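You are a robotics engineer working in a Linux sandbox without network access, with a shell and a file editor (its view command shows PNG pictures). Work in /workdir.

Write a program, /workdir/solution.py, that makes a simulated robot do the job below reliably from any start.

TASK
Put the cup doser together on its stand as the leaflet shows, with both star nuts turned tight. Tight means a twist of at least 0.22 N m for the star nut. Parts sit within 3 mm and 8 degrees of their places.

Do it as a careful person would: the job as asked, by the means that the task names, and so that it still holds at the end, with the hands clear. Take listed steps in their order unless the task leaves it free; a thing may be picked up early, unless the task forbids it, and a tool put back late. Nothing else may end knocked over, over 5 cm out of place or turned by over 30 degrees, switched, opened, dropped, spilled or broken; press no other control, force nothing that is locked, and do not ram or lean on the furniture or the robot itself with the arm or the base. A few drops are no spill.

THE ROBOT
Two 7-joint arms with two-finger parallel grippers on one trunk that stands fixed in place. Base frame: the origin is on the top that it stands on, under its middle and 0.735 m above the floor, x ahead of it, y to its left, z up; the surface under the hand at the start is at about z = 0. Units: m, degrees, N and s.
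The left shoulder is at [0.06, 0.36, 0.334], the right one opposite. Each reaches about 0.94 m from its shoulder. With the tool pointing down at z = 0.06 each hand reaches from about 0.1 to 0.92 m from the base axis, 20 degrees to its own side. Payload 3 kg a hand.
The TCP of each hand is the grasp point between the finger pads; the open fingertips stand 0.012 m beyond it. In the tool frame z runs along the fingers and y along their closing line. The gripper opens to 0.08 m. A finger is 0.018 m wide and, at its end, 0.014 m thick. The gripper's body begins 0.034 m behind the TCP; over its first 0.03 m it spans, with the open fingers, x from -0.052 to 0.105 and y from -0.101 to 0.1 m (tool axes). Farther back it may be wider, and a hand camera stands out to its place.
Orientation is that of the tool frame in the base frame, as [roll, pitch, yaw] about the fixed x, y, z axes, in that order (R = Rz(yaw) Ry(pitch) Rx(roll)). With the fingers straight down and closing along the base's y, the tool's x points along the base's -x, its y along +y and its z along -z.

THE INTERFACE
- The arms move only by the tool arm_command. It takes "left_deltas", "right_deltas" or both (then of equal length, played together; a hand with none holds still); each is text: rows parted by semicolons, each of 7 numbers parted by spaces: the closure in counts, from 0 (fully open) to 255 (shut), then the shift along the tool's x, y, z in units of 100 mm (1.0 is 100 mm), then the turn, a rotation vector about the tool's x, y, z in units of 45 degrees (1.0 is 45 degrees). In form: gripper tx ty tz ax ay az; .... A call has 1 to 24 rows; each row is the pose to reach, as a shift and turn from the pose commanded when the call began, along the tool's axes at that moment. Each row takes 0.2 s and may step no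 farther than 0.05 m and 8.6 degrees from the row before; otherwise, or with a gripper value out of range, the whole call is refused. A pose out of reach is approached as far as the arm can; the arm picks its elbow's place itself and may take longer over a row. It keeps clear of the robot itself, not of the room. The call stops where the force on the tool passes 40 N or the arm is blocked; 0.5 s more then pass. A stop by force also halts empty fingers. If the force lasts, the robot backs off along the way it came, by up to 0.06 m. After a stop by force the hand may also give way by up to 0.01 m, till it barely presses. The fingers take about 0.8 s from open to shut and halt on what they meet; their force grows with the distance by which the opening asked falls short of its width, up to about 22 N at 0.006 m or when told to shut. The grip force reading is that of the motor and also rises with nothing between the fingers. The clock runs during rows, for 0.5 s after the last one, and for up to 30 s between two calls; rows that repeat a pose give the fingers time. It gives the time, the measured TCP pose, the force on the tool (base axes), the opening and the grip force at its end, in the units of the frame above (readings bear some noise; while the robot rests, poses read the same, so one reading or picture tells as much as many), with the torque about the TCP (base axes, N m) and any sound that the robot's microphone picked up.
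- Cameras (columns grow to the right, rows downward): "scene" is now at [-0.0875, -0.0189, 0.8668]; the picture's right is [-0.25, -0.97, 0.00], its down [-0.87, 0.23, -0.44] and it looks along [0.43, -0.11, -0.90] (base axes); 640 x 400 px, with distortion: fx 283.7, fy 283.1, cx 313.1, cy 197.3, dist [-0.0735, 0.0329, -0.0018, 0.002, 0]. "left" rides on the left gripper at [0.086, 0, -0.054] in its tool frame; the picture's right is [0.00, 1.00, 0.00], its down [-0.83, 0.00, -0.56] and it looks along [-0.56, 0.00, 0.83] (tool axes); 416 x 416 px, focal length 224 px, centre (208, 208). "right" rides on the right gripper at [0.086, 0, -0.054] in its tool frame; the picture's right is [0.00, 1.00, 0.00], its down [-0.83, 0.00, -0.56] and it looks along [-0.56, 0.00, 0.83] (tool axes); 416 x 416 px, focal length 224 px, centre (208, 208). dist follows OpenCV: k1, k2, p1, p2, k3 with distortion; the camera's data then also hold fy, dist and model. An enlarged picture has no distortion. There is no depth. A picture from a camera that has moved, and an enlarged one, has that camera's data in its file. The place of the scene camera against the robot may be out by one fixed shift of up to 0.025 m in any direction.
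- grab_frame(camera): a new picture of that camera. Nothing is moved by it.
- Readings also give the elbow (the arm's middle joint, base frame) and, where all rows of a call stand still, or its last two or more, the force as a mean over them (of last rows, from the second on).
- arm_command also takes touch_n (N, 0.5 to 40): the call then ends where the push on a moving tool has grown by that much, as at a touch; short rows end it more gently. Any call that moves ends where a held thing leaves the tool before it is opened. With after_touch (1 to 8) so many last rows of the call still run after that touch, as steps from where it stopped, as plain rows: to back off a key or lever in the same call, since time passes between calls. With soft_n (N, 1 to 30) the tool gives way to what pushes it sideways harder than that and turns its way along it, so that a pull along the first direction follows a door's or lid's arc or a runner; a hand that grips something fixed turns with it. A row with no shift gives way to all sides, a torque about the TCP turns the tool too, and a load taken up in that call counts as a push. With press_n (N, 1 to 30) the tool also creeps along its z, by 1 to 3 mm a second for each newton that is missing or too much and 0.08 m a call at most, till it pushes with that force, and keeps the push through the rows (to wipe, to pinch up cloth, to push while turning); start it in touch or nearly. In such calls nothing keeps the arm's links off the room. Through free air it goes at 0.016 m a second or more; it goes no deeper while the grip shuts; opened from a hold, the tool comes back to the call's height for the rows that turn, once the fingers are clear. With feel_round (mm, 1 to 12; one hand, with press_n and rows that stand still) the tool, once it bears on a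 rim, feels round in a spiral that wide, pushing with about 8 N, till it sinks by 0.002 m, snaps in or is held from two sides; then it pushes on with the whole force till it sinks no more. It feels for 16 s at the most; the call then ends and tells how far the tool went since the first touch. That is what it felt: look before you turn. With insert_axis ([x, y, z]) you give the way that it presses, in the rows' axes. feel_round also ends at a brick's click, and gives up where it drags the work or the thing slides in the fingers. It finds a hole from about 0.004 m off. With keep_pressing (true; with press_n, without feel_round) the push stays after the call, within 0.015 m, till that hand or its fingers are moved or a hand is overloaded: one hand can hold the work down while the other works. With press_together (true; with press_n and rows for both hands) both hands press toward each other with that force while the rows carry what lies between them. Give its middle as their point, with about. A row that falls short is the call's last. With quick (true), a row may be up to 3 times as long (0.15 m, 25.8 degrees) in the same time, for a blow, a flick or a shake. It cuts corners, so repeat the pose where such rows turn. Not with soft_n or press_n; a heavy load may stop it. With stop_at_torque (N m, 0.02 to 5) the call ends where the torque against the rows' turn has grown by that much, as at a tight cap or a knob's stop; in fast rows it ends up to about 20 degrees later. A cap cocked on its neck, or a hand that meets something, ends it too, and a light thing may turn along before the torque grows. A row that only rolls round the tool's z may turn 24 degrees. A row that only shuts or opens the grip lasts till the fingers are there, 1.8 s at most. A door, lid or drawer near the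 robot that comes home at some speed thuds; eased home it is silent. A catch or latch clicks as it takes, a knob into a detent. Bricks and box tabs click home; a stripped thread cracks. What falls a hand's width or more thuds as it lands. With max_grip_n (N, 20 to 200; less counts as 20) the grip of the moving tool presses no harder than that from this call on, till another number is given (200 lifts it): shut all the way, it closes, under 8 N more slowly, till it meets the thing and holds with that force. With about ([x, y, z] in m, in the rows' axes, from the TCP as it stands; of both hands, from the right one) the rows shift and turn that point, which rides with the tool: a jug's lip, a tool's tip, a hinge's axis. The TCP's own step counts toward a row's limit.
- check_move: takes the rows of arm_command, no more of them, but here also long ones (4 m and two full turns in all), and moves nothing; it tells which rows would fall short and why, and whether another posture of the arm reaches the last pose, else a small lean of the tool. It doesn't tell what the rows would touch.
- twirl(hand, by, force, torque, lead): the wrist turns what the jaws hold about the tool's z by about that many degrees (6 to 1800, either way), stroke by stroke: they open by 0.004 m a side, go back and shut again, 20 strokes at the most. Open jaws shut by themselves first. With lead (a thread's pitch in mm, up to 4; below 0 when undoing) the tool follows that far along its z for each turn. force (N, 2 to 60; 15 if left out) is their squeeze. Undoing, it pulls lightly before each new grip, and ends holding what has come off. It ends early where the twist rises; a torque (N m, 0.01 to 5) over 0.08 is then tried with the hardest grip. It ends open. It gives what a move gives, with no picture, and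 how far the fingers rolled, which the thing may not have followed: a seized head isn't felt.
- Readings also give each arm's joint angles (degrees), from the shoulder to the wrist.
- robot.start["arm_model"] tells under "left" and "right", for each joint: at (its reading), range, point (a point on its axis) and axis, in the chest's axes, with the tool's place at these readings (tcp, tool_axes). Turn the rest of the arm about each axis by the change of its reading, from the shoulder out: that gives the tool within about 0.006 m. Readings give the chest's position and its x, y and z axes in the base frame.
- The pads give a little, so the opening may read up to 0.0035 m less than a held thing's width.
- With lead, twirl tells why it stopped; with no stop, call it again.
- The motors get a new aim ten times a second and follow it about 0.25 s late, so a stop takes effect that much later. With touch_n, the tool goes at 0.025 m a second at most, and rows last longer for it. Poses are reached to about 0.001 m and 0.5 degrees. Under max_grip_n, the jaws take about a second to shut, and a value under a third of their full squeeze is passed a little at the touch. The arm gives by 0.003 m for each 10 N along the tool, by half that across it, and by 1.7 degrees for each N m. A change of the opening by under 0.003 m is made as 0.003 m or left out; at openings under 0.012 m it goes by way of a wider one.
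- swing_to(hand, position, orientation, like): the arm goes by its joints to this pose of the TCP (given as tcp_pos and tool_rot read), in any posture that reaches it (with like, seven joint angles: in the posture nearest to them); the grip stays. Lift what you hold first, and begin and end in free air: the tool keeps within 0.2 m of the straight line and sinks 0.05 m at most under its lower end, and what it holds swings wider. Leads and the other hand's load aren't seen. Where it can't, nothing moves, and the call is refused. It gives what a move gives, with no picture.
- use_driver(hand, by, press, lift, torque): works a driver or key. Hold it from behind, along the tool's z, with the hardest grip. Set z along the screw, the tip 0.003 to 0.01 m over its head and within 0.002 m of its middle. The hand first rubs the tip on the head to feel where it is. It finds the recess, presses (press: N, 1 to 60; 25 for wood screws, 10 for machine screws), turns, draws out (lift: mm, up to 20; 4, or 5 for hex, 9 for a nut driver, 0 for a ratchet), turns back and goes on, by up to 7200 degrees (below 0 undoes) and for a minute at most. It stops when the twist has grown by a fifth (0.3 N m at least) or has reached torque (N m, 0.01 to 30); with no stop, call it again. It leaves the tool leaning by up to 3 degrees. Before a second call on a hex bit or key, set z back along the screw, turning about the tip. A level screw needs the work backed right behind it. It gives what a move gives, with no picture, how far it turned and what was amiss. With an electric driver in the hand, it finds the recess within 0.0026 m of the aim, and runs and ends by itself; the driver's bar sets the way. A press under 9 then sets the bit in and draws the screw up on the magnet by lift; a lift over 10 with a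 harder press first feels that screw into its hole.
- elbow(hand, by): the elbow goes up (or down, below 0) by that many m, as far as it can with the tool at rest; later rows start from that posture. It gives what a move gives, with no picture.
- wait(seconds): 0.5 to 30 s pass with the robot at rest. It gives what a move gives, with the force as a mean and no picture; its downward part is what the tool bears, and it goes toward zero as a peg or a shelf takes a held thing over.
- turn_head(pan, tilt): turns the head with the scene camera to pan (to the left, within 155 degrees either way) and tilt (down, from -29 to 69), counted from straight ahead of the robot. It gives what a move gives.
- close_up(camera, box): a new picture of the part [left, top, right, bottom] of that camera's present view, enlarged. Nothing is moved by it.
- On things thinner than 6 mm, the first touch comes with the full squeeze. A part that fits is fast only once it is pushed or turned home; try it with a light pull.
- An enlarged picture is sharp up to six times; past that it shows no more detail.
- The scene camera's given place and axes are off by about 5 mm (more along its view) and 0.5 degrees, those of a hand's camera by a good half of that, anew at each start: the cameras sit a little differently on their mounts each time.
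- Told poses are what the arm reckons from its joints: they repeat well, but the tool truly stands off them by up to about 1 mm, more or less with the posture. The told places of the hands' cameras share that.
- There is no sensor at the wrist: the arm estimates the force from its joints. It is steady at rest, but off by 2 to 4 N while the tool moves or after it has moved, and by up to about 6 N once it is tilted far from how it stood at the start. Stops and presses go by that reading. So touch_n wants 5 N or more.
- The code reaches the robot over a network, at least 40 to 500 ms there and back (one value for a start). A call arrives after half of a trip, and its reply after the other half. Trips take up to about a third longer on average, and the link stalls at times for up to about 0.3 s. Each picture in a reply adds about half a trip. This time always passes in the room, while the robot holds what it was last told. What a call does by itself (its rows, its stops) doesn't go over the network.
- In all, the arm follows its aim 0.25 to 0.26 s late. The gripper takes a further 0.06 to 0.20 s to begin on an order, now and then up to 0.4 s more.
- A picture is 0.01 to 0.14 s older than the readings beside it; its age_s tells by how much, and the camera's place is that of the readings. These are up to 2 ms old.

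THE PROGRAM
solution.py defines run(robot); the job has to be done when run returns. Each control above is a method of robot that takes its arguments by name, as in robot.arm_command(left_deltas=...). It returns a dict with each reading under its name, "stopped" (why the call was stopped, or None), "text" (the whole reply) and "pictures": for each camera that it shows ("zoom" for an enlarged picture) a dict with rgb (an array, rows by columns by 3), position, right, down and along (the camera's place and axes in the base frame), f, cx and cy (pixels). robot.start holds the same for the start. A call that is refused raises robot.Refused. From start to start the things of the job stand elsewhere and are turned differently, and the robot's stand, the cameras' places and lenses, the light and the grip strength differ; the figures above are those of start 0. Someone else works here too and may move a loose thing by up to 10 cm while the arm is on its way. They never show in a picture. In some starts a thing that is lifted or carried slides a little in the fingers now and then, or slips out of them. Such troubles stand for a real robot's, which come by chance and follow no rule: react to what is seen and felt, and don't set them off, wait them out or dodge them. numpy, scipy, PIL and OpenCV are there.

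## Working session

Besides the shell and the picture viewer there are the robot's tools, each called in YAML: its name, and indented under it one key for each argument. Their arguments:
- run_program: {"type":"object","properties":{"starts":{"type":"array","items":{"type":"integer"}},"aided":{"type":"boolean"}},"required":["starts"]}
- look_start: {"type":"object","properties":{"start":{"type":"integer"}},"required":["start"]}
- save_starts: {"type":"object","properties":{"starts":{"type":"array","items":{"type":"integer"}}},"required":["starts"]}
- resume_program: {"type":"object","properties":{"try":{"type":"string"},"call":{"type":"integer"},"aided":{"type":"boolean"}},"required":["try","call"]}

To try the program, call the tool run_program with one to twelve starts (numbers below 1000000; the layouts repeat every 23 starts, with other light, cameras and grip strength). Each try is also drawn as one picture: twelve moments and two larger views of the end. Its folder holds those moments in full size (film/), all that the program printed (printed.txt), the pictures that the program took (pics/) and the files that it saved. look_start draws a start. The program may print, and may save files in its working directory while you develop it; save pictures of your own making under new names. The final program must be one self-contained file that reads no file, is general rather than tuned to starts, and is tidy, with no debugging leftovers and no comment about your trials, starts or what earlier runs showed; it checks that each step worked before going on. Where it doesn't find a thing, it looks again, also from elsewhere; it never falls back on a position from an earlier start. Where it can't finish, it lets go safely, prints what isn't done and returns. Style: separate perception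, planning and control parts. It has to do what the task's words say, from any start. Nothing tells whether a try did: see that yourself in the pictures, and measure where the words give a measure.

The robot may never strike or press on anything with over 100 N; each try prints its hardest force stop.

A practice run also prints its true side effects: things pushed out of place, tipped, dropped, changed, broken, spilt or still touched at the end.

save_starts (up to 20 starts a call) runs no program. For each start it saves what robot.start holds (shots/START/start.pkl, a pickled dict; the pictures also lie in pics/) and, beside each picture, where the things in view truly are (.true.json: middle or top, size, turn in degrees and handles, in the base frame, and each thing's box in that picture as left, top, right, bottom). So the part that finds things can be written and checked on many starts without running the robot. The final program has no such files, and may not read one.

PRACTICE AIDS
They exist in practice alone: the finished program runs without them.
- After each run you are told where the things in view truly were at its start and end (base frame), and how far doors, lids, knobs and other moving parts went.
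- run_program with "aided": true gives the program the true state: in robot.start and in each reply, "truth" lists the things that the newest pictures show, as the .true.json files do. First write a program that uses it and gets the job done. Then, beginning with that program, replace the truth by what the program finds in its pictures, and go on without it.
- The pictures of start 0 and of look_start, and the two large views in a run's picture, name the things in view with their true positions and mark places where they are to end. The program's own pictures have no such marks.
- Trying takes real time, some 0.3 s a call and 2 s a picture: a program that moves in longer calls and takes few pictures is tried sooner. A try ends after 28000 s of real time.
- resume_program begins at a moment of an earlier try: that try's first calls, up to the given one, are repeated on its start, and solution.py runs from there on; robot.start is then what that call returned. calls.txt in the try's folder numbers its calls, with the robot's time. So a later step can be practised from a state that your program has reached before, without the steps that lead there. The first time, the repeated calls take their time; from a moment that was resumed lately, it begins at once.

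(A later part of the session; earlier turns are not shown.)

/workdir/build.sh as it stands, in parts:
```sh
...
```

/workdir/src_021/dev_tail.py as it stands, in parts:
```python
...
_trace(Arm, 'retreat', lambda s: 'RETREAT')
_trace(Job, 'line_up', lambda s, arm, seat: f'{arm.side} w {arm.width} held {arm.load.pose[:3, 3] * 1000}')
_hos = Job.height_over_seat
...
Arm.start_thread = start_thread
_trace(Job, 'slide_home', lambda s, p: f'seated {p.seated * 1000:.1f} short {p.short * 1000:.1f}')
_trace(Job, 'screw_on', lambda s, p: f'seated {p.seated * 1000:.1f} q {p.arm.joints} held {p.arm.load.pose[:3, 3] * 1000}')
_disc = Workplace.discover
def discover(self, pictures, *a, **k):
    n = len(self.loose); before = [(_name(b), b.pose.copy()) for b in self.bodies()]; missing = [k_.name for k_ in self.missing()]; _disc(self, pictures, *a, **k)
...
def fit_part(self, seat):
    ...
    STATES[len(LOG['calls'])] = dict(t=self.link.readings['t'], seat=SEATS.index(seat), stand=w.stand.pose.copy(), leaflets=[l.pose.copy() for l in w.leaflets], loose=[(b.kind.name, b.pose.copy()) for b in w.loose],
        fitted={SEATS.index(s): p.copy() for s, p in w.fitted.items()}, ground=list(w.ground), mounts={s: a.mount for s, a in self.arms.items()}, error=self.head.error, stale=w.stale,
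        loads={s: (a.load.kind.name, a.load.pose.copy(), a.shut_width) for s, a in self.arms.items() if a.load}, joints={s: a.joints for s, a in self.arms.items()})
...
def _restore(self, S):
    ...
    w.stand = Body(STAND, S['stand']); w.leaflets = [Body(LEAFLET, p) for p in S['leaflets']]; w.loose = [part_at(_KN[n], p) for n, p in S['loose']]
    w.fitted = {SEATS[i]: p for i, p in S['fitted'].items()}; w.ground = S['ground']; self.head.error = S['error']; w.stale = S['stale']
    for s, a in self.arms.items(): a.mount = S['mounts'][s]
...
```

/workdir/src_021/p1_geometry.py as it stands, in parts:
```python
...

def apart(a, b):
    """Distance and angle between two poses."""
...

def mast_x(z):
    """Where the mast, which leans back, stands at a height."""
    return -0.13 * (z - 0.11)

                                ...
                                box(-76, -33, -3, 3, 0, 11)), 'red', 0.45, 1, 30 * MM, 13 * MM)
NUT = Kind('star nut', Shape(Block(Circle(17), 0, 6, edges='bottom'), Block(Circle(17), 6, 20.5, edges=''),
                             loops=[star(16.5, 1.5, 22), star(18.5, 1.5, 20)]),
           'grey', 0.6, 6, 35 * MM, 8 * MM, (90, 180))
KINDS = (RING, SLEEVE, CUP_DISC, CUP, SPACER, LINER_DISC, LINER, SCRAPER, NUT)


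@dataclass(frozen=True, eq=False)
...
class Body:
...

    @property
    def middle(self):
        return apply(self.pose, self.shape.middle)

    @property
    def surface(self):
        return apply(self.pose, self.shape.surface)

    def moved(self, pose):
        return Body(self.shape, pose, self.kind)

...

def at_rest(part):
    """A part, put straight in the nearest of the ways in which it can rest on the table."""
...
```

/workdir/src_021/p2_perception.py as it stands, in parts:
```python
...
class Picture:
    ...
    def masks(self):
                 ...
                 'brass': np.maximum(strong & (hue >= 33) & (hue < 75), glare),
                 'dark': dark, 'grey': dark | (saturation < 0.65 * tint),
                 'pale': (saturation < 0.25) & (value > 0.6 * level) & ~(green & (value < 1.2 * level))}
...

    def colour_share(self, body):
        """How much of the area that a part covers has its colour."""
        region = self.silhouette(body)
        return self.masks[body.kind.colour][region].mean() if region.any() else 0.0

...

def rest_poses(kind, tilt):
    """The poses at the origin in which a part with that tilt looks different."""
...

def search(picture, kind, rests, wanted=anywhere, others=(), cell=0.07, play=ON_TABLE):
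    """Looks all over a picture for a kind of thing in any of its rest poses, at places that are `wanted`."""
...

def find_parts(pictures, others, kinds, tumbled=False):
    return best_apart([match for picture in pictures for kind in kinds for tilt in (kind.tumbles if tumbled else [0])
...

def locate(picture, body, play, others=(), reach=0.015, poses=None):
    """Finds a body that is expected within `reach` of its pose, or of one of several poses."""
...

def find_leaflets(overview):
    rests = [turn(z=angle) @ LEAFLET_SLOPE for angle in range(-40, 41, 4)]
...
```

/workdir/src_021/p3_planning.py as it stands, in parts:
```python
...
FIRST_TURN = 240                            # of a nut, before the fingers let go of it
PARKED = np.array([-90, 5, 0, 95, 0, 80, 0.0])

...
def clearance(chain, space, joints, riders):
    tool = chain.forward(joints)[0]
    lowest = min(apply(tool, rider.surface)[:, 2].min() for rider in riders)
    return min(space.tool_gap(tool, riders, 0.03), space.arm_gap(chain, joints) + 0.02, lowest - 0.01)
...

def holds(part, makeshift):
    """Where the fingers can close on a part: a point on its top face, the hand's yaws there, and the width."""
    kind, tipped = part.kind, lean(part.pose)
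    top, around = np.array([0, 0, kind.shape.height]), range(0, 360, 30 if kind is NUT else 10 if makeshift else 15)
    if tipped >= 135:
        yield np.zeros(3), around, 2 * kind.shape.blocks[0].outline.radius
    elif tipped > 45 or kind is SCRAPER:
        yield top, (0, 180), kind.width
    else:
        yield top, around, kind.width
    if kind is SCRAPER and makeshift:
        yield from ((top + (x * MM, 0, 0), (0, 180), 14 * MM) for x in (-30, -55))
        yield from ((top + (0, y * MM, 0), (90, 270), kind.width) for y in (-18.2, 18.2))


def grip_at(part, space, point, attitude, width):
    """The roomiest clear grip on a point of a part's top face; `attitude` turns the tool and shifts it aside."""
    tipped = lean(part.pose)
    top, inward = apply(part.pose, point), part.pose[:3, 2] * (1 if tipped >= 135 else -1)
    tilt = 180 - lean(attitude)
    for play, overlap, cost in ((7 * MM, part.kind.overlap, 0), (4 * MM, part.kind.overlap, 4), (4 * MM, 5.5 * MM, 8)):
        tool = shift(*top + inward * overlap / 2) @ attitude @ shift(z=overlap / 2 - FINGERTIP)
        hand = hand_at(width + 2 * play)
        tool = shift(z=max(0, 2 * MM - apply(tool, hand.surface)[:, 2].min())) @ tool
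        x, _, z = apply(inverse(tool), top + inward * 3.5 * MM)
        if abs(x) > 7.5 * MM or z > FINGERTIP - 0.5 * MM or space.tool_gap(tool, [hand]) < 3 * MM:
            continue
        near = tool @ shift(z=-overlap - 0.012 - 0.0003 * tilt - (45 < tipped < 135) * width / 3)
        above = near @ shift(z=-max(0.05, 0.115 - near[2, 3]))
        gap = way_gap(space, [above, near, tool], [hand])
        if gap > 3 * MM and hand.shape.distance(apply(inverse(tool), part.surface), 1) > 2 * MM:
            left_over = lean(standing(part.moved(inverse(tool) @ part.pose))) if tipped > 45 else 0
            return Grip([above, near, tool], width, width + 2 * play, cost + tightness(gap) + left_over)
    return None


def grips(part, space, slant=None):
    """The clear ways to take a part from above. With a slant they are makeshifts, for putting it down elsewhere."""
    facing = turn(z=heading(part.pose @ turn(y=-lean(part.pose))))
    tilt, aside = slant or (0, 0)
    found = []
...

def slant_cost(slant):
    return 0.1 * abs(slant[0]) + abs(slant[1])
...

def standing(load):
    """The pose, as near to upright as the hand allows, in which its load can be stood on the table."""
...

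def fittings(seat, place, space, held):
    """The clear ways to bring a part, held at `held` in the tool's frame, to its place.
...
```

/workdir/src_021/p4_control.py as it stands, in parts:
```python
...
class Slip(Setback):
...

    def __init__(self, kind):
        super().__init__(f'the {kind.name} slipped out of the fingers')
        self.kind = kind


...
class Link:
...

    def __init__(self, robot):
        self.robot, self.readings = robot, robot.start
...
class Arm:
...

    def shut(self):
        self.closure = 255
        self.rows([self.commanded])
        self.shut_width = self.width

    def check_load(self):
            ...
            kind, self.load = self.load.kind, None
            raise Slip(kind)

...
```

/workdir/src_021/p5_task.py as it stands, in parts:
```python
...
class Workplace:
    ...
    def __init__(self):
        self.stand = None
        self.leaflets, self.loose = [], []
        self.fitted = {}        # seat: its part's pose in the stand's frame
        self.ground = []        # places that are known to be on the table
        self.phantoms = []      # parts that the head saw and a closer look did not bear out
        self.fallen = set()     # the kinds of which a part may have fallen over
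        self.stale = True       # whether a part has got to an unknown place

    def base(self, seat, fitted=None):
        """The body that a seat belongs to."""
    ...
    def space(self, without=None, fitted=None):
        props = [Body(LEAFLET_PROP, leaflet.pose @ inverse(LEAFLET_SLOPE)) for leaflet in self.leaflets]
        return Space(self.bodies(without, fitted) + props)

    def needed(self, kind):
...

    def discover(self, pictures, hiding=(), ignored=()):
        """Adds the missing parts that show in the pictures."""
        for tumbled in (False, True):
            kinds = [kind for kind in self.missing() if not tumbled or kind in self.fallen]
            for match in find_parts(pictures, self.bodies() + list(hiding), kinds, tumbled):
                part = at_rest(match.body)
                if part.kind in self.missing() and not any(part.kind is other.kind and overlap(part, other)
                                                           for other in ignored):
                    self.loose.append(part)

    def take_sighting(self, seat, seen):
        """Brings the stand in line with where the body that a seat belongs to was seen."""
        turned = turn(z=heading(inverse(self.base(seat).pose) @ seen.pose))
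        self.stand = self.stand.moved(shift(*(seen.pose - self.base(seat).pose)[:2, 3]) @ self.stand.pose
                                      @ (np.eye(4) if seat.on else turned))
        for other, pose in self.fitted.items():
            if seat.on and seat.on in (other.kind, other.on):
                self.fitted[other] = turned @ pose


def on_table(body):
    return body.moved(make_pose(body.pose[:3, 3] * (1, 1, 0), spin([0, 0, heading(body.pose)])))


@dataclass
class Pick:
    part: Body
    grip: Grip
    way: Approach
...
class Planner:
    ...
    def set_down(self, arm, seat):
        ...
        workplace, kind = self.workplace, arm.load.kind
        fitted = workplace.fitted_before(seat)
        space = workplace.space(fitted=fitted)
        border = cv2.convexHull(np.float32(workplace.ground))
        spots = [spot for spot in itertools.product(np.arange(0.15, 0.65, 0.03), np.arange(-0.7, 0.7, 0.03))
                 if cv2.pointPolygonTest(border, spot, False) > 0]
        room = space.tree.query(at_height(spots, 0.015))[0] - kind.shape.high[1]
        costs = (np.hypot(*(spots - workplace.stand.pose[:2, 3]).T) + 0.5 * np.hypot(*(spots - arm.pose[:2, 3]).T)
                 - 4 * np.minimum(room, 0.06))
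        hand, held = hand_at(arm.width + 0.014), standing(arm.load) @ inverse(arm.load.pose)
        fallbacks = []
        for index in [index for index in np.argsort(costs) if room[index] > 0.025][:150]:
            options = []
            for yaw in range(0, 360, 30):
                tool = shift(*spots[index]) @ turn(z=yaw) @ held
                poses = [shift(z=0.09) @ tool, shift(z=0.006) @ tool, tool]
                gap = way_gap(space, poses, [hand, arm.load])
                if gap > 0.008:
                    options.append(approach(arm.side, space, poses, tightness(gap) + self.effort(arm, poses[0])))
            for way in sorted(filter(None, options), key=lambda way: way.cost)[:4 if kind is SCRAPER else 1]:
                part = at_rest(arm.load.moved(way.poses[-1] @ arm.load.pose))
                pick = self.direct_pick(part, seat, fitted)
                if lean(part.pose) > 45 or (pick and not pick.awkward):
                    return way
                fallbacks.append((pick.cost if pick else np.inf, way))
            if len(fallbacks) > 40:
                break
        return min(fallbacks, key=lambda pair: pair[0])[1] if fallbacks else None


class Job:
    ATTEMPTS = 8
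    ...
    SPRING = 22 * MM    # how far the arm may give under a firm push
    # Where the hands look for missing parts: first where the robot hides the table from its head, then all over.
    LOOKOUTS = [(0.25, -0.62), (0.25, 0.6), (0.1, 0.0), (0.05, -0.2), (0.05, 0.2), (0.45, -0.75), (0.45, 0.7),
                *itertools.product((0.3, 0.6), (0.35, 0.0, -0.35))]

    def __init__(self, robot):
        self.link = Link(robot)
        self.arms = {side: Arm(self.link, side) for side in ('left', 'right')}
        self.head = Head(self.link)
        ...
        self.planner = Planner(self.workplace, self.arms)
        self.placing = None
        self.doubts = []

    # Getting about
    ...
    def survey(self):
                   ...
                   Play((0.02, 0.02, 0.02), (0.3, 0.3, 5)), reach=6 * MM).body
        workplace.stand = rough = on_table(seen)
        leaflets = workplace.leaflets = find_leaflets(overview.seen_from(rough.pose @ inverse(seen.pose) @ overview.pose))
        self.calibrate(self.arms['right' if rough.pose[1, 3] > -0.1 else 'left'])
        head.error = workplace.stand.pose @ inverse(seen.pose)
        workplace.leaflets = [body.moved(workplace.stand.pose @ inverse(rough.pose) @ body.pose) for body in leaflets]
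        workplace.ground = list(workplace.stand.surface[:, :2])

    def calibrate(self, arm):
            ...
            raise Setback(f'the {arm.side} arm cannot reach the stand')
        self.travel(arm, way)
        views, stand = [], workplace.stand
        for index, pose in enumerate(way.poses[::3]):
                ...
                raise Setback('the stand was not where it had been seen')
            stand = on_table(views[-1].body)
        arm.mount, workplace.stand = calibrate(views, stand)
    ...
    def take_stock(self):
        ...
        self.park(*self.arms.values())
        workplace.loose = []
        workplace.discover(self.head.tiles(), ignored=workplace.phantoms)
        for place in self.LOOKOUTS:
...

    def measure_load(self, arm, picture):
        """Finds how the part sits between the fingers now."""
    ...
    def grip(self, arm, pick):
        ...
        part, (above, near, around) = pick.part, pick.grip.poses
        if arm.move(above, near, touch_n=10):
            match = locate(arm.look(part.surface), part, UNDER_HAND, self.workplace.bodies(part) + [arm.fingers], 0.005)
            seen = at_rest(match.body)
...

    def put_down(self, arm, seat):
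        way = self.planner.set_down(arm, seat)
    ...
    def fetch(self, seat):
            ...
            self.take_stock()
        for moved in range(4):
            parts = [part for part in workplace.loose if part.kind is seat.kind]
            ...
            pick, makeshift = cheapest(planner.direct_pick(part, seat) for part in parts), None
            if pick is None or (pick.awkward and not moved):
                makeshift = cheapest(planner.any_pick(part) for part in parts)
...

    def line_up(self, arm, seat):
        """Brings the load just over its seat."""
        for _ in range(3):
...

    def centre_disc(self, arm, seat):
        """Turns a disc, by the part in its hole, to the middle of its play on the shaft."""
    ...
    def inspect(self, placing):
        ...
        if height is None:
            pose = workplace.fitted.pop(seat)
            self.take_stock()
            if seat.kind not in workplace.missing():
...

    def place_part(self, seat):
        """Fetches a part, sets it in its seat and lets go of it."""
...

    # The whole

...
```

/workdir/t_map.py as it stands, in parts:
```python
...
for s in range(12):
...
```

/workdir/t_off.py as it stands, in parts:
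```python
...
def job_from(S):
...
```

```bash
cd /workdir && cat > e1.py <<'E'
from ed import *
# ---- geometry
sub(p1,'''def apart(a, b):''','''def bearing(pose):
    """The heading of a pose's z axis if that lies nearly level, otherwise of its x axis."""
    return np.degrees(np.arctan2(*pose[1::-1, 2])) if 45 < lean(pose) < 135 else heading(pose)


def apart(a, b):''')
sub(p1,'''

def mast_x(z):''','''
# The room that is left to whatever stands beside the table. Its x axis points away from the table's edge.
BESIDE = Shape(box(25, 725, -550, 550, 0, 290, spacing=10))


def mast_x(z):''')
between(p1,'def at_rest(part):',None,'''def resting(kind, yaw, tilt):
    """A pose on the table. A nut that lies on its side rests on two of its lobes."""
    return grounded(kind, turn(z=yaw) @ turn(y=tilt) @ turn(z=30 if tilt % 180 else 0))


def nearest_rest(kind, pose):
    return min((0, *kind.tumbles), key=lambda tilt: abs(tilt - lean(pose)))


def over(part, pose):
    """A part with the height and attitude of a pose, above the place where it is."""
    return part.moved(shift(*(part.middle - apply(pose, part.shape.middle))[:2]) @ pose)


def at_rest(part, level=0.0):
    """A part, put straight in the nearest of the ways in which it can rest on a level."""
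    tilt = nearest_rest(part.kind, part.pose)
    yaw = bearing(part.pose) if part.kind.symmetry or tilt % 180 else 0
    return over(part, shift(z=level) @ resting(part.kind, yaw, tilt))


def end_for_end(part):
    return at_rest(part.moved(part.pose @ shift(z=part.shape.height) @ turn(y=180)), part.lowest)
''')
sub(p1,'''    def moved(self, pose):
        return Body(''','''    @property
    def lowest(self):
        return self.surface[:, 2].min()

    def moved(self, pose):
        return Body(''')
# ---- perception
sub(p2,"'dark': dark, 'grey'","'green': green, 'dark': dark, 'grey'")
sub(p2,'''    def colour_share(self, body):
        """How much of the area that a part covers has its colour."""
        region = self.silhouette(body)
        return self.masks[body.kind.colour][region].mean() if region.any() else 0.0''','''    def colour_share(self, body, colour=None):
        """How much of the area that a part covers has its colour, or another one."""
        region = self.silhouette(body)
        return self.masks[colour or body.kind.colour][region].mean() if region.any() else 0.0''')
between(p2,'def rest_poses(kind, tilt):','def search(','''def rest_poses(kind, tilt, level):
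    """The poses on a level, above the origin, in which a part with that tilt looks different."""
    repeats = 1 if tilt % 180 else kind.symmetry
    yaws = np.arange(0, 360 / repeats, np.degrees(3.5 * MM / kind.shape.radius)) if repeats else [0]
    return [shift(z=level) @ resting(kind, yaw, tilt) for yaw in yaws]


def in_reach(place, slack):
    return -0.08 - slack < place[0] < 0.8 + slack and abs(place[1]) < 1.1 + slack


''')
sub(p2,'wanted=anywhere','wanted=in_reach')
between(p2,'def find_parts(','def locate(','''def find_parts(pictures, others, sought, supports):
    """Looks for kinds of parts, each with a tilt, on supports, each a level with a test for the places on it."""
    return best_apart([match for picture in pictures for kind, tilt in sought for level, wanted in supports
                       for match in search(picture, kind, rest_poses(kind, tilt, level), wanted, others)], others)


''')
sub(p2,'''def find_leaflets(''','''def find_sides(overview, stand):
    """Where the table's top ends, to the right and to the left of the stand."""
    sides = []
    for sign in (-1, 1):
        ys = stand.pose[1, 3] + sign * np.arange(0.35, 1.0, 0.005)
        grid = np.stack(np.broadcast_arrays(np.arange(0.15, 0.7, 0.01), ys[:, None], 0), -1)
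        beyond = sample(overview.masks['green'], overview.project(grid)).mean(1) < 0.15
        sides.append(ys[beyond.argmax() if beyond.any() else -1])
    return np.array(sides)


def still_there(part, pictures, others):
    """Whether a part is seen where it was, or that place is hidden."""
    picture = min(pictures, key=lambda picture: np.abs(picture.project(part.middle) / picture.size - 0.5).max())
    return picture.colour_share(part, 'green') < 0.1 or fit(picture, part, UNDER_HAND, others).likely


def find_leaflets(''')
# ---- planning
between(p3,'def holds(part, makeshift):','def slant_cost(','''def holds(part, makeshift):
    """Where the fingers can close on a part: a point on a face, the way into it, the hand's yaws and the width."""
    kind, tipped, axis = part.kind, lean(part.pose), part.pose[:3, 2]
    bottom, top = apply(part.pose, [(0, 0, 0), (0, 0, kind.shape.height)])
    around = range(0, 360, 30 if kind is NUT else 10 if makeshift else 15)
    if tipped < 135:
        yield top, -axis, (0, 180) if tipped > 45 or kind is SCRAPER else around, kind.width
    if tipped > 45:
        yield bottom, axis, (0, 180) if tipped < 135 else around, 2 * kind.shape.blocks[0].outline.radius
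    if 45 < tipped < 135:
        yield part.middle + (0, 0, 2 * MM), np.array([0, 0, -1]), (90, 270), kind.shape.height
    if kind is SCRAPER and makeshift:
        yield from ((top + x * MM * part.pose[:3, 0], -axis, (0, 180), 14 * MM) for x in (-30, -55))
        yield from ((top + y * MM * part.pose[:3, 1], -axis, (90, 270), kind.width) for y in (-18.2, 18.2))


def grip_at(part, space, point, inward, attitude, width):
    """The roomiest clear grip on a point of a part; `attitude` turns the tool and shifts it aside."""
    tipped, tilt = lean(part.pose), 180 - lean(attitude)
    for play, overlap, cost in ((7 * MM, part.kind.overlap, 0), (4 * MM, part.kind.overlap, 4), (4 * MM, 5.5 * MM, 8)):
        opening = min(width + 2 * play, 0.08)
        tool, hand = shift(*point + inward * overlap / 2) @ attitude @ shift(z=overlap / 2 - FINGERTIP), hand_at(opening)
        tool = shift(z=max(0, 2 * MM - hand.moved(tool).lowest)) @ tool
        x, _, z = apply(inverse(tool), point + inward * 3.5 * MM)
        if abs(x) > 7.5 * MM or z > FINGERTIP - 0.5 * MM or space.tool_gap(tool, [hand]) < 3 * MM:
            continue
        near = tool @ shift(z=-overlap - 0.012 - 0.0003 * tilt - 0.012 * (45 < tipped < 135))
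        above = near @ shift(z=-max(0.05, 0.115 - near[2, 3]))
        gap = way_gap(space, [above, near, tool], [hand])
        if gap > 3 * MM and hand.shape.distance(apply(inverse(tool), part.surface), 1) > 1.5 * MM:
            if tipped > 45:
                cost += unrest(part.kind, standing(part.moved(inverse(tool) @ part.pose), width))
            return Grip([above, near, tool], width, opening, cost + tightness(gap))
    return None


def grips(part, space, slant=None):
    """The clear ways to take a part from above. With a slant they are makeshifts, for putting it down elsewhere."""
    tilt, aside = slant or (0, 0)
    found = []
    for number, (point, inward, yaws, width) in enumerate(holds(part, makeshift=slant is not None)):
        for yaw in yaws:
            attitude = pointing_down(bearing(part.pose) + yaw, tilt) @ shift(aside * MM)
            grip = grip_at(part, space, point, inward, attitude, width)
            if grip:
                grip.cost += 2 * number + slant_cost((tilt, aside))
                found.append(grip)
    return found


''')
between(p3,'def standing(load):','def fittings(','''def unrest(kind, pose):
    """The cost of letting go of a part in a pose: for how it will lie, and for how far it has to topple."""
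    tilt = nearest_rest(kind, pose)
    toppling = abs(lean(pose) - tilt)
    return 0.5 * tilt + 0.4 * toppling + 5 * max(0, toppling - 16)


def standing(load, width):
    """The pose, as near to upright as the hand allows, in which its load can be left on the table."""
    hand = hand_at(width + 0.014, inverse(load.pose))
    needed = np.degrees(np.arctan2(-load.pose[0, 2], -load.pose[2, 2]))
    options = []
    for tilt in np.arange(-66, 66, 3) + needed % 3:
        pose = grounded(load.kind, pointing_down(0, tilt) @ load.pose)
        depth = max(0, 1.5 * MM - hand.moved(pose @ hand.pose).lowest)
        options.append((unrest(load.kind, pose) + 0.05 * abs(tilt) + 1e5 * depth, pose))
    pose = min(options, key=lambda option: option[0])[1]
    return shift(*-pose[:2, 3]) @ pose


''')
sub(p3,'''    lowest = min(apply(tool, rider.surface)[:, 2].min() for rider in riders)''','''    lowest = min(rider.moved(tool @ rider.pose).lowest for rider in riders)''')
# ---- control
sub(p4,'''    def __init__(self, kind):
        super().__init__(f'the {kind.name} slipped out of the fingers')
        self.kind = kind
''','''    def __init__(self, kind, place):
        super().__init__(f'the {kind.name} slipped out of the fingers')
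        self.place = place
''')
sub(p4,'raise Slip(kind)','raise Slip(kind, self.pose[:2, 3])')
# ---- task
between(p5,'''        self.stand = None
        self.leaflets''','''    def base(self''','''        self.stand = None
        self.sides = ()         # where the table ends, to the right and to the left
        self.leaflets, self.loose = [], []
        self.fitted = {}        # seat: its part's pose in the stand's frame
        self.phantoms = []      # parts that the head saw and a closer look did not bear out
        self.upset = False      # whether parts may have fallen over, or onto the stand
        self.stale = True       # whether a part has got to an unknown place

''')
sub(p5,'''        return Space(self.bodies(without, fitted) + props)
''','''        beside = [Body(BESIDE, shift(0.4, y) @ turn(z=yaw)) for y, yaw in zip(self.sides, (-90, 90))]
        return Space(self.bodies(without, fitted) + props + beside)

    def on_table(self, place, slack):
        return in_reach(place, slack) and self.sides[0] + 0.025 - slack < place[1] < self.sides[1] - 0.025 + slack

    def supports(self):
        """The levels on which a part can lie, each with a test for the places on it: table, plate and top disc."""
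        def test_for(block):
            return lambda place, slack: block.outline.distance(apply(inverse(self.stand.pose), [place]))[0] < slack

        plate, pad = STAND.blocks[:2]
        top = max([pad.top] + [pose[2, 3] + seat.kind.shape.blocks[0].top for seat, pose in self.fitted.items()
                               if seat.kind in (CUP_DISC, LINER_DISC)])
        return [(0.0, self.on_table), (plate.top, test_for(plate)), (top, test_for(pad))]
''')
between(p5,'''    def discover(self''','''    def take_sighting''','''    def discover(self, pictures, hiding=(), ignored=()):
        """Adds the missing parts that show in the pictures. Those that look like them are sought too, to tell them apart."""
        kinds = set(self.missing())
        if kinds & LOOK_ALIKES:
            kinds.update(filter(self.needed, LOOK_ALIKES))
        self.admit(pictures, hiding, ignored, [(kind, 0) for kind in KINDS if kind in kinds], self.supports()[:1])
        if self.upset:
            sought = [(kind, tilt) for kind in self.missing() for tilt in (0, *kind.tumbles)]
            self.admit(pictures, hiding, ignored, sought, self.supports())

    def admit(self, pictures, hiding, ignored, sought, supports):
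        for match in find_parts(pictures, self.bodies() + list(hiding), sought, supports):
            level = min((level for level, _ in supports), key=lambda level: abs(level - match.body.lowest))
            part = at_rest(match.body, level)
            if part.kind in self.missing() and not any(part.kind is other.kind and close(part.pose, other.pose, 0.012, 30)
                                                       for other in ignored):
                self.loose.append(part)

    def sight(self, picture, part, hiding, reach):
        """Looks for a loose part near its place. Gives it as it is seen, which may be end for end, or None."""
        others = self.bodies(part) + hiding
        match = locate(picture, part, UNDER_HAND, others, reach)
        if self.upset and part.kind.tumbles:
            turned = locate(picture, end_for_end(part), UNDER_HAND, others, max(reach, 0.01))
            match = turned if turned.support > match.support + 0.05 else match
        return at_rest(match.body, part.lowest) if match.likely else None

''')
sub(p1,'''KINDS = (RING, SLEEVE, CUP_DISC, CUP, SPACER, LINER_DISC, LINER, SCRAPER, NUT)
''','''KINDS = (RING, SLEEVE, CUP_DISC, CUP, SPACER, LINER_DISC, LINER, SCRAPER, NUT)
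LOOK_ALIKES = {SLEEVE, CUP, NUT}
''')
sub(p5,'def on_table(body):','def levelled(body):')
sub(p5,'rough = on_table(seen)','rough = levelled(seen)')
sub(p5,'stand = on_table(views[-1].body)','stand = levelled(views[-1].body)')
between(p5,'''        fitted = workplace.fitted_before(seat)
        space = workplace.space(fitted=fitted)''','''class Job:''','''        fitted = workplace.fitted_before(seat)
        space = workplace.space(fitted=fitted)
        spots = list(itertools.product(np.arange(0.15, 0.65, 0.03), np.arange(*workplace.sides + (0.09, -0.09), 0.03)))
        room = space.tree.query(at_height(spots, 0.015))[0] - kind.shape.high[1]
        costs = (np.hypot(*(spots - workplace.stand.pose[:2, 3]).T) + 0.5 * np.hypot(*(spots - arm.pose[:2, 3]).T)
                 - 4 * np.minimum(room, 0.06))
        hand, left = hand_at(arm.width + 0.014), standing(arm.load, arm.width)
        upright = nearest_rest(kind, left) == 0
        fallbacks = []
        for index in [index for index in np.argsort(costs) if room[index] > 0.025]:
            options = []
            for yaw in range(0, 360, 30):
                tool = shift(*spots[index]) @ turn(z=yaw) @ left @ inverse(arm.load.pose)
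                poses = [shift(z=0.09) @ tool, shift(z=0.006) @ tool, tool]
                gap = way_gap(space, poses, [hand, arm.load])
                if gap > 0.008:
                    options.append(approach(arm.side, space, poses, tightness(gap) + self.effort(arm, poses[0])))
            ways = sorted(filter(None, options), key=lambda way: way.cost)
            for way in ways[:1 if upright and kind is not SCRAPER else 4]:
                part = at_rest(arm.load.moved(way.poses[-1] @ arm.load.pose))
                pick = self.direct_pick(part, seat, fitted) if upright else self.any_pick(part)
                if pick and max(way.cost, pick.way.cost) < AWKWARD:
                    return way
                fallbacks.append((way.cost + (pick.cost if pick else 1000), way))
            if len(fallbacks) > 40:
                break
        return min(fallbacks, key=lambda pair: pair[0])[1] if fallbacks else None


''')
sub(p5,'''    @property
    def awkward(self):
        return self.way.cost > 18

''','')
sub(p5,'(pick.awkward and not moved)','(pick.way.cost > AWKWARD and not moved)')
sub(p3,'''PARKED = np''','''AWKWARD = 18                                # a cost from which a better way is worth looking for
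PARKED = np''')
between(p5,'''    # Where the hands look for missing''','''    def __init__(self, robot):''','''    # Where the hands look for missing parts: first where the robot hides the table from its head, then all over.
    LOOKOUTS = [(0.25, -0.7), (0.25, 0.7), (0.1, 0.0), (0.05, -0.2), (0.05, 0.2), (0.55, -0.7), (0.55, 0.7),
                *itertools.product((0.3, 0.6), (0.25, 0.0, -0.3))]
    # Shifts toward the camera's side for each try at a seat; that is the direction which a picture tells least well.
    NUDGES = np.array([-0.3, -1.1, 0.5]) * MM

''')
sub(p5,'''        self.placing = None
        self.doubts = []''','''        self.placing = None
        self.drops = []         # where parts have slipped out since the last stocktaking
        self.doubts = []''')
sub(p5,'''        leaflets = workplace.leaflets = find_leaflets(overview.seen_from(rough.pose @ inverse(seen.pose) @ overview.pose))
''','''        overview = overview.seen_from(rough.pose @ inverse(seen.pose) @ overview.pose)
        leaflets = workplace.leaflets = find_leaflets(overview)
        workplace.sides = find_sides(overview, rough)
''')
sub(p5,'''        workplace.ground = list(workplace.stand.surface[:, :2])
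''','''        workplace.sides += (workplace.stand.pose - rough.pose)[1, 3]
''')
between(p5,'''        workplace.loose = []
        workplace.discover(self.head''','''    def measure_load''','''        tiles = self.head.tiles()
        workplace.loose = [part for part in workplace.loose if still_there(part, tiles, workplace.bodies(part))]
        workplace.discover(tiles, ignored=workplace.phantoms)
        for x, y in self.drops + self.LOOKOUTS:
            place = np.array([x, np.clip(y, *workplace.sides + (0.13, -0.13)), 0])
            view = workplace.missing() and self.planner.view(place, 0.32)
            if view:
                arm = self.ready(view.side)
                self.travel(arm, view)
                workplace.discover([arm.look()], [arm.fingers])
        workplace.upset |= bool(workplace.missing())
        workplace.stale, self.drops = False, []

    def review(self, arm, part):
        """Looks at a loose part and its neighbours from above, and checks that it is still there."""
        workplace, picture, hiding = self.workplace, arm.look(), [arm.fingers]
        gone = []
        for body in sorted(workplace.loose, key=lambda body: body is not part):
            if body is part or (apart(body.pose, part.pose)[0] < 0.2
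                                and picture.edges(body, workplace.bodies(body) + hiding)[2] > 0.8):
                seen = workplace.sight(picture, body, hiding, 0.015)
                if seen:
                    body.pose = seen.pose
                else:
                    gone.append(body)
        if gone:
            workplace.loose = [body for body in workplace.loose if body not in gone]
            count = len(workplace.loose) + len(gone)
            workplace.discover([picture], hiding)
            workplace.stale |= len(workplace.loose) < count
        if part in gone:
            workplace.phantoms = workplace.phantoms[-1:] + [part]
            raise Setback(f'the {part.kind.name} is no longer where it was')

''')
between(p5,'''        if arm.move(above, near, touch_n=10):
            match = locate''','''    def put_down''','''        if not arm.move(above, near, touch_n=10):
            self.planner.dead_ends.append((arm, above))
        elif seen := self.workplace.sight(arm.look(part.surface), part, [arm.fingers], 0.005):
            correction, expected, part.pose = seen.pose @ inverse(part.pose), part.pose, seen.pose
            if close(expected, seen.pose, 4 * MM, 8):
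                near, around = correction @ near, correction @ around
                if not arm.move(near, around, step=0.005, touch_n=8):
                    self.planner.dead_ends.append((arm, above))
                elif arm.seize(part, pick.grip.width):
                    self.workplace.loose.remove(part)
                    arm.go(shift(z=3 * MM) @ around, shift(z=3 * MM) @ near, above)
                    return True
        arm.open(pick.grip.opening)
        arm.go(near, above)
        return False

''')
sub(p4,'''    def shut(self):
        self.closure = 255
        self.rows([self.commanded])
        self.shut_width = self.width
''','''    def seize(self, part, width):
        """Shuts the fingers on a part. Tells whether they stopped at its width."""
        held = inverse(self.pose) @ part.pose
        self.closure = 255
        self.rows([self.commanded])
        self.shut_width = self.width
        if abs(self.width - width) < 5 * MM:
            self.load = part.moved(shift(y=-apply(held, part.shape.middle * (0, 0, 1))[1]) @ held)
        return self.load is not None
''')
sub(p5,'for moved in range(4):','for moved in range(6):')
sub(p5,'''    def line_up(self, arm, seat):
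        """Brings the load just over its seat."""''','''    def line_up(self, arm, seat, nudge):
        """Brings the load just over its seat."""''')
between(p5,'''            self.travel(arm, way)
            seated = self.aim(arm, seat, 1.5 * MM)''','''    def centre_disc''','''            place = self.workplace.place(seat)[2, 3]
            short = (way.poses[2] @ held)[2, 3] - place
            placing = self.placing = Placing(arm, seat, way.poses[0], way.poses[2][2, 3] - short, short)
            self.travel(arm, way)
            seated = self.aim(arm, seat, 1.5 * MM)
            if seated is None:
                break
            if close(held, arm.load.pose, 2.5 * MM, 2.5):
                placing.above = at_level(seated, arm.height)
                arm.go(placing.above, shift(z=seat.depth + 3 * MM) @ seated, touch_n=10)
                seated = self.aim(arm, seat, 0.6 * MM)
                if seated is not None and close(held, arm.load.pose, 3.5 * MM, 3.5):
                    arm.settle(shift(z=seat.depth + 2 * MM) @ seated @ shift(nudge))
                    placing.seated = seated[2, 3]
                    return placing
                arm.go(placing.above)
        name, self.placing = arm.load.kind.name, None
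        self.put_down(arm, seat)
        raise Setback(f'the {name} has to be gripped anew')

    def enter(self, placing, feel):
        """Lowers the load into the mouth of its seat; with `feel`, it feels for the way. Tells whether it went in."""
        arm, seat = placing.arm, placing.seat
        mouth = placing.seated + seat.depth
        entered = mouth - (3.5 if seat.on else 5.5) * MM
        arm.push_down(mouth - 8 * MM, 1 * MM, 6)
        if feel and arm.height > entered:
            arm.feel_way_in()
        return arm.height < entered

    def slide_home(self, placing):
        """Pushes the load down its shaft or hole. Tells whether it went far enough to be let go."""
        arm, seat = placing.arm, placing.seat
        lowest = placing.seated + placing.short
        if seat.on:
            self.centre_disc(arm, seat)
        goal, force = (lowest - self.SPRING, 22) if seat.kind.push_fit else (lowest, 14)
        arm.push_down(goal, 3 * MM, force)
        if seat.kind is CUP:
            return arm.height < lowest + 3 * MM
        if arm.height > lowest + 5 * MM:
            axis = self.workplace.base(seat).pose if seat.on else self.workplace.place(seat)
            arm.push_down(max(goal, arm.height - 0.02), 1 * MM, force + 6, sway_about=axis)
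            arm.push_down(goal, 3 * MM, force + 6)
        return arm.height < (placing.seated + seat.depth - 8 * MM if seat.kind.push_fit else lowest + 8 * MM)

''')
between(p5,'''    def place_part(self, seat):''','''    # The whole''','''    def insert(self, arm, seat):
        """Sets the load in its seat, aiming anew each time that it catches."""
        for tries, nudge in enumerate(self.NUDGES, 1):
            placing = self.line_up(arm, seat, nudge)
            if seat.kind is NUT:
                if self.screw_on(placing):
                    return placing
            elif self.enter(placing, feel=tries == len(self.NUDGES)) and self.slide_home(placing):
                return placing
            arm.rise_to(placing.above[2, 3])
        raise Setback(f'the {seat.kind.name} did not go in')

    def place_part(self, seat):
        """Fetches a part, sets it in its seat and lets go of it."""
        self.placing = None
        arm = next((arm for arm in self.arms.values() if arm.load), None)
        if arm and arm.load.kind is not seat.kind:
            self.put_down(arm, last_seat(arm.load.kind))
        if not (arm and arm.load):
            arm = self.fetch(seat)
        placing = self.insert(arm, seat)
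        self.workplace.fitted[seat] = inverse(self.workplace.stand.pose) @ self.workplace.place(seat)
        if seat.kind is NUT:
            self.tighten(placing)
        else:
            height = arm.height - placing.seated
            arm.open(seat.kind.width + 2 * RELEASE)
            if seat.kind.push_fit:
                self.press_home(placing, height + 6 * MM)

    def fell_in(self, placing, place):
        """Whether a part that slipped out at a place has dropped into its seat."""
        if placing is None or np.hypot(*place - placing.above[:2, 3]) > 0.015:
            return False
        self.hover(placing)
        placing.arm.open(placing.seat.kind.width + 2 * RELEASE)
        return self.height_over_seat(placing.arm, placing.seat) is not None

    def fit_part(self, seat):
        if seat not in self.workplace.fitted:
            try:
                self.place_part(seat)
            except Slip as slip:
                if not self.fell_in(self.placing, slip.place):
                    raise
        self.confirm(self.placing)
        self.planner.dead_ends.clear()

''')
sub(p5,'''                    self.workplace.stale = True
                    self.workplace.fallen.add(setback.kind)
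''','''                    self.workplace.stale = self.workplace.upset = True
                    self.drops.append(setback.place)
''')
sub(p5,'''            pose = workplace.fitted.pop(seat)
            self.take_stock()''','''            pose, workplace.upset = workplace.fitted.pop(seat), True
            self.take_stock()''')
# ---- dev
sub(dev,"ground=list(w.ground)","sides=w.sides.copy(), upset=w.upset")
sub(dev,"w.ground = S['ground']; self.head","w.sides = S['sides']; w.upset = S['upset']; self.head")
sub(dev,"lambda s, arm, seat: f'{arm.side} w {arm.width} held","lambda s, arm, seat, nudge: f'{arm.side} nudge {nudge * 1000:.1f} w {arm.width} held")
sub(dev,"_trace(Job, 'slide_home', lambda s, p: f'seated","_trace(Job, 'enter', lambda s, p: f'seated")
sub('/workdir/t_off.py',"w.ground=S['ground']","w.sides=S.get('sides',S['stand'][1,3]+np.array([-0.65,0.61]))")
E
python3 e1.py && ./build.sh && python3 -c "import solution" && cat t_all.py && cat > t_sides.py <<'E'
exec(open('t_det.py').read().split("if __name__")[0])
for s in range(12):
    L=pickle.load(open(f'runs/007_start{s}/log.pkl','rb'))
    pic=Picture.from_reply(L[0]['pic']); st=find_stand(pic).body
    r=find_sides(pic,st); print(s,r.round(3),(r-st.pose[1,3]).round(3),round(r[1]-r[0],3))
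E
python3 t_sides.py
```

```text
2339 solution.py
"""offline: walk through the whole plan of a layout from the first logged state / stock"""
exec(open('t_off.py').read())
def initial(run):
    L=pickle.load(open(f'/workdir/runs/{run}/log.pkl','rb')); loose=[]; k0=L['stocks'][0]
    for k in L['stocks']:
        if k is not k0 and len(k['pics'])>1: break
        loose+=k['found']
    b=k0['before']; stand=[p for n,p in b if n=='stand'][0]
    return dict(stand=stand,leaflets=[p for n,p in b if n=='leaflet'],loose=loose,fitted={},ground=list(Body(STAND,stand).surface[:,:2])+[p[:2,3] for n,p in loose])
class Dry(Job):
    def take(self,part,plan):
        pick=plan(part); arm=self.arms[pick.way.side]; w=self.workplace; self.go(arm,pick.way); w.loose.remove(part); arm.load=part.moved(pick.held); self.last=pick; self.link.readings[arm.side+'_width']=pick.grip.width; return arm
    def go(self,arm,way):
        for o in self.arms.values():
            if o is not arm and not o.parked: self.to(o,PARKED)
        self.to(arm,way.posture)
    def to(self,arm,q):
        if route(arm.chain,self.workplace.space(),arm.joints,q,arm.riders) is None: print('   NO ROUTE',arm.side,arm.joints.round(),q.round())
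        set_joints(self,arm.side,q)
    def relocate(self,part,seat):
        t=time.time(); arm=self.take(part,self.planner.any_pick); way=self.planner.set_down(arm,seat); self.go(arm,way); p=at_rest(arm.load.moved(way.poses[-1]@arm.load.pose)); self.workplace.loose.append(p); arm.load=None
        print('   reloc',part.kind.name,part.middle[:2],arm.side,round(self.last.cost),'tilt',round(180-lean(self.last.grip.poses[-1])),'q35',self.last.way.posture[[2,4]].round(),'->',p.middle[:2],f'{time.time()-t:.0f}s')
    def take_stock(self): pass
if __name__=='__main__':
  for run in sys.argv[1:]:
    S=initial(run); job=job_from(S); job.__class__=Dry; w=job.workplace; t=time.time(); print(run,len(w.loose),w.stand.pose[:2,3]); job.clear_ahead(); out=[]
    for seat in SEATS:
        try:
            arm=job.fetch(seat); way=job.planner.fitting(arm,seat,arm.load.pose,w.space()); job.go(arm,way); arm.load=None
            out.append(f'{arm.side[0]}{job.last.way.cost:.0f}/{way.cost:.0f}'+('!' if max(abs(job.last.way.posture[4]),abs(way.posture[4]))>55 else ''))
        except Setback as e: out.append('XXX'); print('   ',e,[p.middle[:2] for p in w.loose if p.kind is seat.kind])
        w.fitted[seat]=inverse(w.stand.pose)@w.place(seat)
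    print('  ',' '.join(out),f'{time.time()-t:.0f}s',flush=True)
0 [-0.843  0.427] [-0.655  0.615] 1.27
1 [-0.723  0.537] [-0.645  0.615] 1.26
2 [-0.747  0.523] [-0.65  0.62] 1.27
3 [-0.582  0.683] [-0.65   0.615] 1.265
4 [-0.638  0.607] [-0.64   0.605] 1.245
5 [-0.548  0.737] [-0.66   0.625] 1.285
6 [-0.651  0.634] [-0.655  0.63 ] 1.285
7 [-0.546  0.699] [-0.645  0.6  ] 1.245
8 [-0.78   0.485] [-0.66   0.605] 1.265
9 [-0.842  0.428] [-0.655  0.615] 1.27
10 [-0.85   0.425] [-0.655  0.62 ] 1.275
11 [-0.844  0.416] [-0.645  0.615] 1.26
```

```bash
cd /workdir && sed -i "s/,ground=list(Body(STAND,stand).surface\[:,:2\])+\[p\[:2,3\] for n,p in loose\])/)/" t_all.py && sed -i "s/pick.grip.width; return arm/pick.grip.width; return arm/" t_all.py && (timeout 560 python3 t_all.py 020_start0 020_start1 020_start2 020_start3 020_start4 020_start5 > v/a.txt 2>&1 & timeout 560 python3 t_all.py 020_start6 020_start7 017_start8 020_start9 020_start10 020_start11 > v/b.txt 2>&1; wait); cat v/a.txt v/b.txt | cut -c1-200 | grep -v "reloc" ; cat v/a.txt v/b.txt | grep -c reloc;  cat v/a.txt v/b.txt | grep reloc | grep -v "tilt 0 " | cut -c1-150
```

```text
Traceback (most recent call last):
  File "/workdir/t_all.py", line 26, in <module>
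    S=initial(run); job=job_from(S); job.__class__=Dry; w=job.workplace; t=time.time(); print(run,len(w.loose),w.stand.pose[:2,3]); job.clear_ahead(); out=[]
  File "/workdir/t_all.py", line 4, in initial
    L=pickle.load(open(f'/workdir/runs/{run}/log.pkl','rb')); loose=[]; k0=L['stocks'][0]
                                                                           ~~~~~~~~~~~^^^
IndexError: list index out of range
020_start6 19 [0.39 0.01]
    no thrust ring was found []
   l4/25 XXX l5/41 l3/12 l3/6 l3/5 l4/11 r2/4 r2/12 r9/25 l3/6 l3/18 l3/19 l3/19 r4/19 r6/19 r6/20 r3/11 r3/6 r3/4 44s
020_start7 17 [0.39 0.11]
    no dosing cup was found []
    no dosing cup was found []
    no dosing cup was found []
   l4/25 r5/65 r4/42 r4/11 l4/6 l3/5 XXX XXX XXX l3/25 l3/6 l3/19 l3/20 r4/19 r4/19 l2/20 l2/19 l3/15 l3/7 r5/4 40s
017_start8 20 [ 0.391 -0.089]
   r4/26 r4/66 r3/41 r4/11 l4/6 l3/5 l7/5 l14/4 r2/12 r8/25 r5/6 l5/18 r4/19 r3/19 r3/19 l3/19 l5/19 l3/11 l3/6 l4/4 51s
020_start9 18 [ 0.39 -0.19]
    no cup liner was found []
    no cup liner was found []
   r4/27 l5/65 l3/41 l3/11 l3/5 l3/6 l4/5 r4/6 r4/16 l2/25 r5/7 r3/20 r3/19 r3/19 r4/19 XXX XXX r5/14 r3/7 r13/7 36s
Traceback (most recent call last):
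  File "/workdir/t_all.py", line 26, in <module>
    S=initial(run); job=job_from(S); job.__class__=Dry; w=job.workplace; t=time.time(); print(run,len(w.loose),w.stand.pose[:2,3]); job.clear_ahead(); out=[]
  File "/workdir/t_all.py", line 4, in initial
    L=pickle.load(open(f'/workdir/runs/{run}/log.pkl','rb')); loose=[]; k0=L['stocks'][0]
                                                                           ~~~~~~~~~~~^^^
IndexError: list index out of range
10
   reloc dosing cup [0.228 0.28 ] right 7 tilt 10 q35 [2. 8.] -> [0.33 0.2 ] 1s
   reloc dosing cup [0.206 0.382] right 8 tilt 30 q35 [25.  8.] -> [0.33 0.2 ] 1s
   reloc liner disc [ 0.237 -0.43 ] left 9 tilt 24 q35 [22.  5.] -> [ 0.18 -0.07] 3s
   reloc cup liner [ 0.212 -0.244] left 7 tilt 10 q35 [ 1. 11.] -> [ 0.33 -0.12] 4s
   reloc cup liner [ 0.154 -0.252] left 8 tilt 24 q35 [42.  1.] -> [ 0.3  -0.12] 2s
   reloc dosing cup [0.293 0.348] right 6 tilt 10 q35 [1. 9.] -> [0.36  0.101] 2s
   reloc cup liner [ 0.272 -0.339] left 6 tilt 10 q35 [13.  1.] -> [ 0.3   -0.319] 2s
   reloc cup liner [ 0.145 -0.569] right 10 tilt 30 q35 [-12.  -4.] -> [ 0.33  -0.319] 7s
   reloc dose spacer [ 0.225 -0.322] left 6 tilt 10 q35 [15.  0.] -> [ 0.21 -0.24] 4s
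```

```bash
cd /workdir && python3 - <<'E'
import pickle
d=pickle.load(open('v/det0.pkl','rb')); print(type(d), d.keys() if isinstance(d,dict) else len(d)); 
print(str(d)[:600])
E
head -30 t_feas3.py | cut -c1-220
```

```text
<class 'dict'> dict_keys(['stand', 'leaf', 'parts'])
{'stand': array([[-0.00571587,  0.99997156,  0.00491943,  0.37935066],
       [-0.99998258, -0.00572306,  0.00144776, -0.18771438],
       [ 0.00147588, -0.00491107,  0.99998685,  0.        ],
       [ 0.        ,  0.        ,  0.        ,  1.        ]]), 'leaf': [array([[ 0.47310912, -0.02524285, -0.88064213,  0.5629264 ],
       [ 0.0202729 ,  0.99963669, -0.01776248, -0.15393001],
       [ 0.88077056, -0.00944958,  0.47344898,  0.00129856],
       [ 0.        ,  0.        ,  0.        ,  1.        ]]), array([[ 4.91376633e-01, -5.35041752e-04, -8.70947024e-01,
         4.79907393e-01],
    
exec(open('t_off.py').read())
x,y=float(sys.argv[2]),float(sys.argv[3]); kind=KN[sys.argv[1]]
part=part_at(kind,shift(x,y)); sp=Space([Body(TRUNK,np.eye(4))]); big=Space([Body(TRUNK,shift(z=-5))])
yaws=range(int(sys.argv[4]),int(sys.argv[5]),10); print('            ',' '.join(f'{a:9d}' for a in yaws))
for tilt in map(int,sys.argv[6].split(',')):
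  for aside in (-6,0,6):
    row=[]
    for yaw in yaws:
        g=grip_at(part,big,np.array([0,0,kind.shape.height]),pointing_down(yaw,tilt)@shift(aside*MM),kind.width)
        if not g: row.append('   nogrip'); continue
        gap=min(sp.tool_gap(p,[hand_at(kind.width+.008)],0.03) for p in g.poses); s=''
        for side in ('left','right'):
            a=approach(side,sp,g.poses); s+=f'{min(a.cost,99):3.0f}' if a else '  -'
        row.append(f'{gap*1000:3.0f}{s}')
    print(f'tilt {tilt:3d} {aside:3d}',' '.join(row))
```

```bash
cd /workdir && python3 - <<'E'
exec(open('/workdir/t_off.py').read())
import json
from collections import Counter
for s in range(12):
    d=pickle.load(open(f'v/det{s}.pkl','rb'))
    if s==0: print(str(d['parts'][:2])[:300])
    loose=[(p[0],at_rest(part_at(KN[p[0]],p[1])).pose) for p in d['parts']]
    for f in glob.glob(f'shots/{s}/pics/*.true.json'):
        J=json.load(open(f)); T=J if isinstance(J,list) else J.get('things',J)
        for t in T:
            n=t['name'].replace('leaf ','')
            if n in KN and n!='scraper' and not any(m==n and np.hypot(*(p[:2,3]-t['centre'][:2]))<0.03 for m,p in loose): loose.append((n,shift(*t['centre'][:2])@turn(z=t['yaw'] if KN[n].symmetry else 0)))
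    st=make_pose(d['stand'][:3,3],spin([0,0,heading(d['stand'])]))
    print(s,len(loose),len(d['leaf']),[ (l[:2,3].round(2).tolist(), round(heading(l))) for l in d['leaf']], {k:v for k,v in Counter(n for n,p in loose).items() if v!=(6 if k in('dosing cup','cup liner') else 2 if k=='star nut' else 1)})
    pickle.dump(dict(stand=st,leaflets=d['leaf'],loose=loose,fitted={}),open(f'v/lay{s}.pkl','wb'))
E
```

```text
[('thrust ring', array([[ 1.   ,  0.028,  0.001,  0.222],
       [-0.028,  1.   ,  0.   ,  0.034],
       [-0.001, -0.   ,  1.   ,  0.   ],
       [ 0.   ,  0.   ,  0.   ,  1.   ]]), np.float64(0.8825473238506141), np.float32(0.5875), np.float64(1.0)), ('liner disc', array([[ 0.879, -0.477,  0.001, 
0 18 2 [([0.56, -0.15], 2), ([0.48, 0.69], 0)] {'cup liner': 5, 'star nut': 1}
1 21 2 [([0.57, -0.1], 0), ([0.5, 0.82], -2)] {'star nut': 3}
2 20 2 [([0.59, -0.12], -1), ([0.5, 0.79], 1)] {}
3 22 1 [([0.52, 0.06], 1)] {'star nut': 4}
4 19 2 [([0.57, 0.01], -1), ([0.51, 0.89], -1)] {'cup liner': 5}
5 21 1 [([0.6, 0.09], -1)] {'star nut': 3}
6 24 2 [([0.58, -0.03], 1), ([0.49, 0.88], 0)] {'star nut': 7}
7 23 2 [([0.55, 0.04], -6), ([0.5, 0.98], -2)] {'star nut': 5}
8 30 2 [([0.6, -0.11], 0), ([0.51, 0.76], 0)] {'cup disc': 2, 'liner disc': 2, 'cup liner': 10, 'post sleeve': 2, 'dosing cup': 9}
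9 19 2 [([0.58, -0.22], 3), ([0.49, 0.69], 0)] {'cup liner': 5}
10 17 2 [([0.56, -0.21], 1), ([0.46, 0.69], 0)] {'cup liner': 3}
11 19 2 [([0.57, -0.12], -2), ([0.49, 0.83], 1)] {'cup liner': 5}
```

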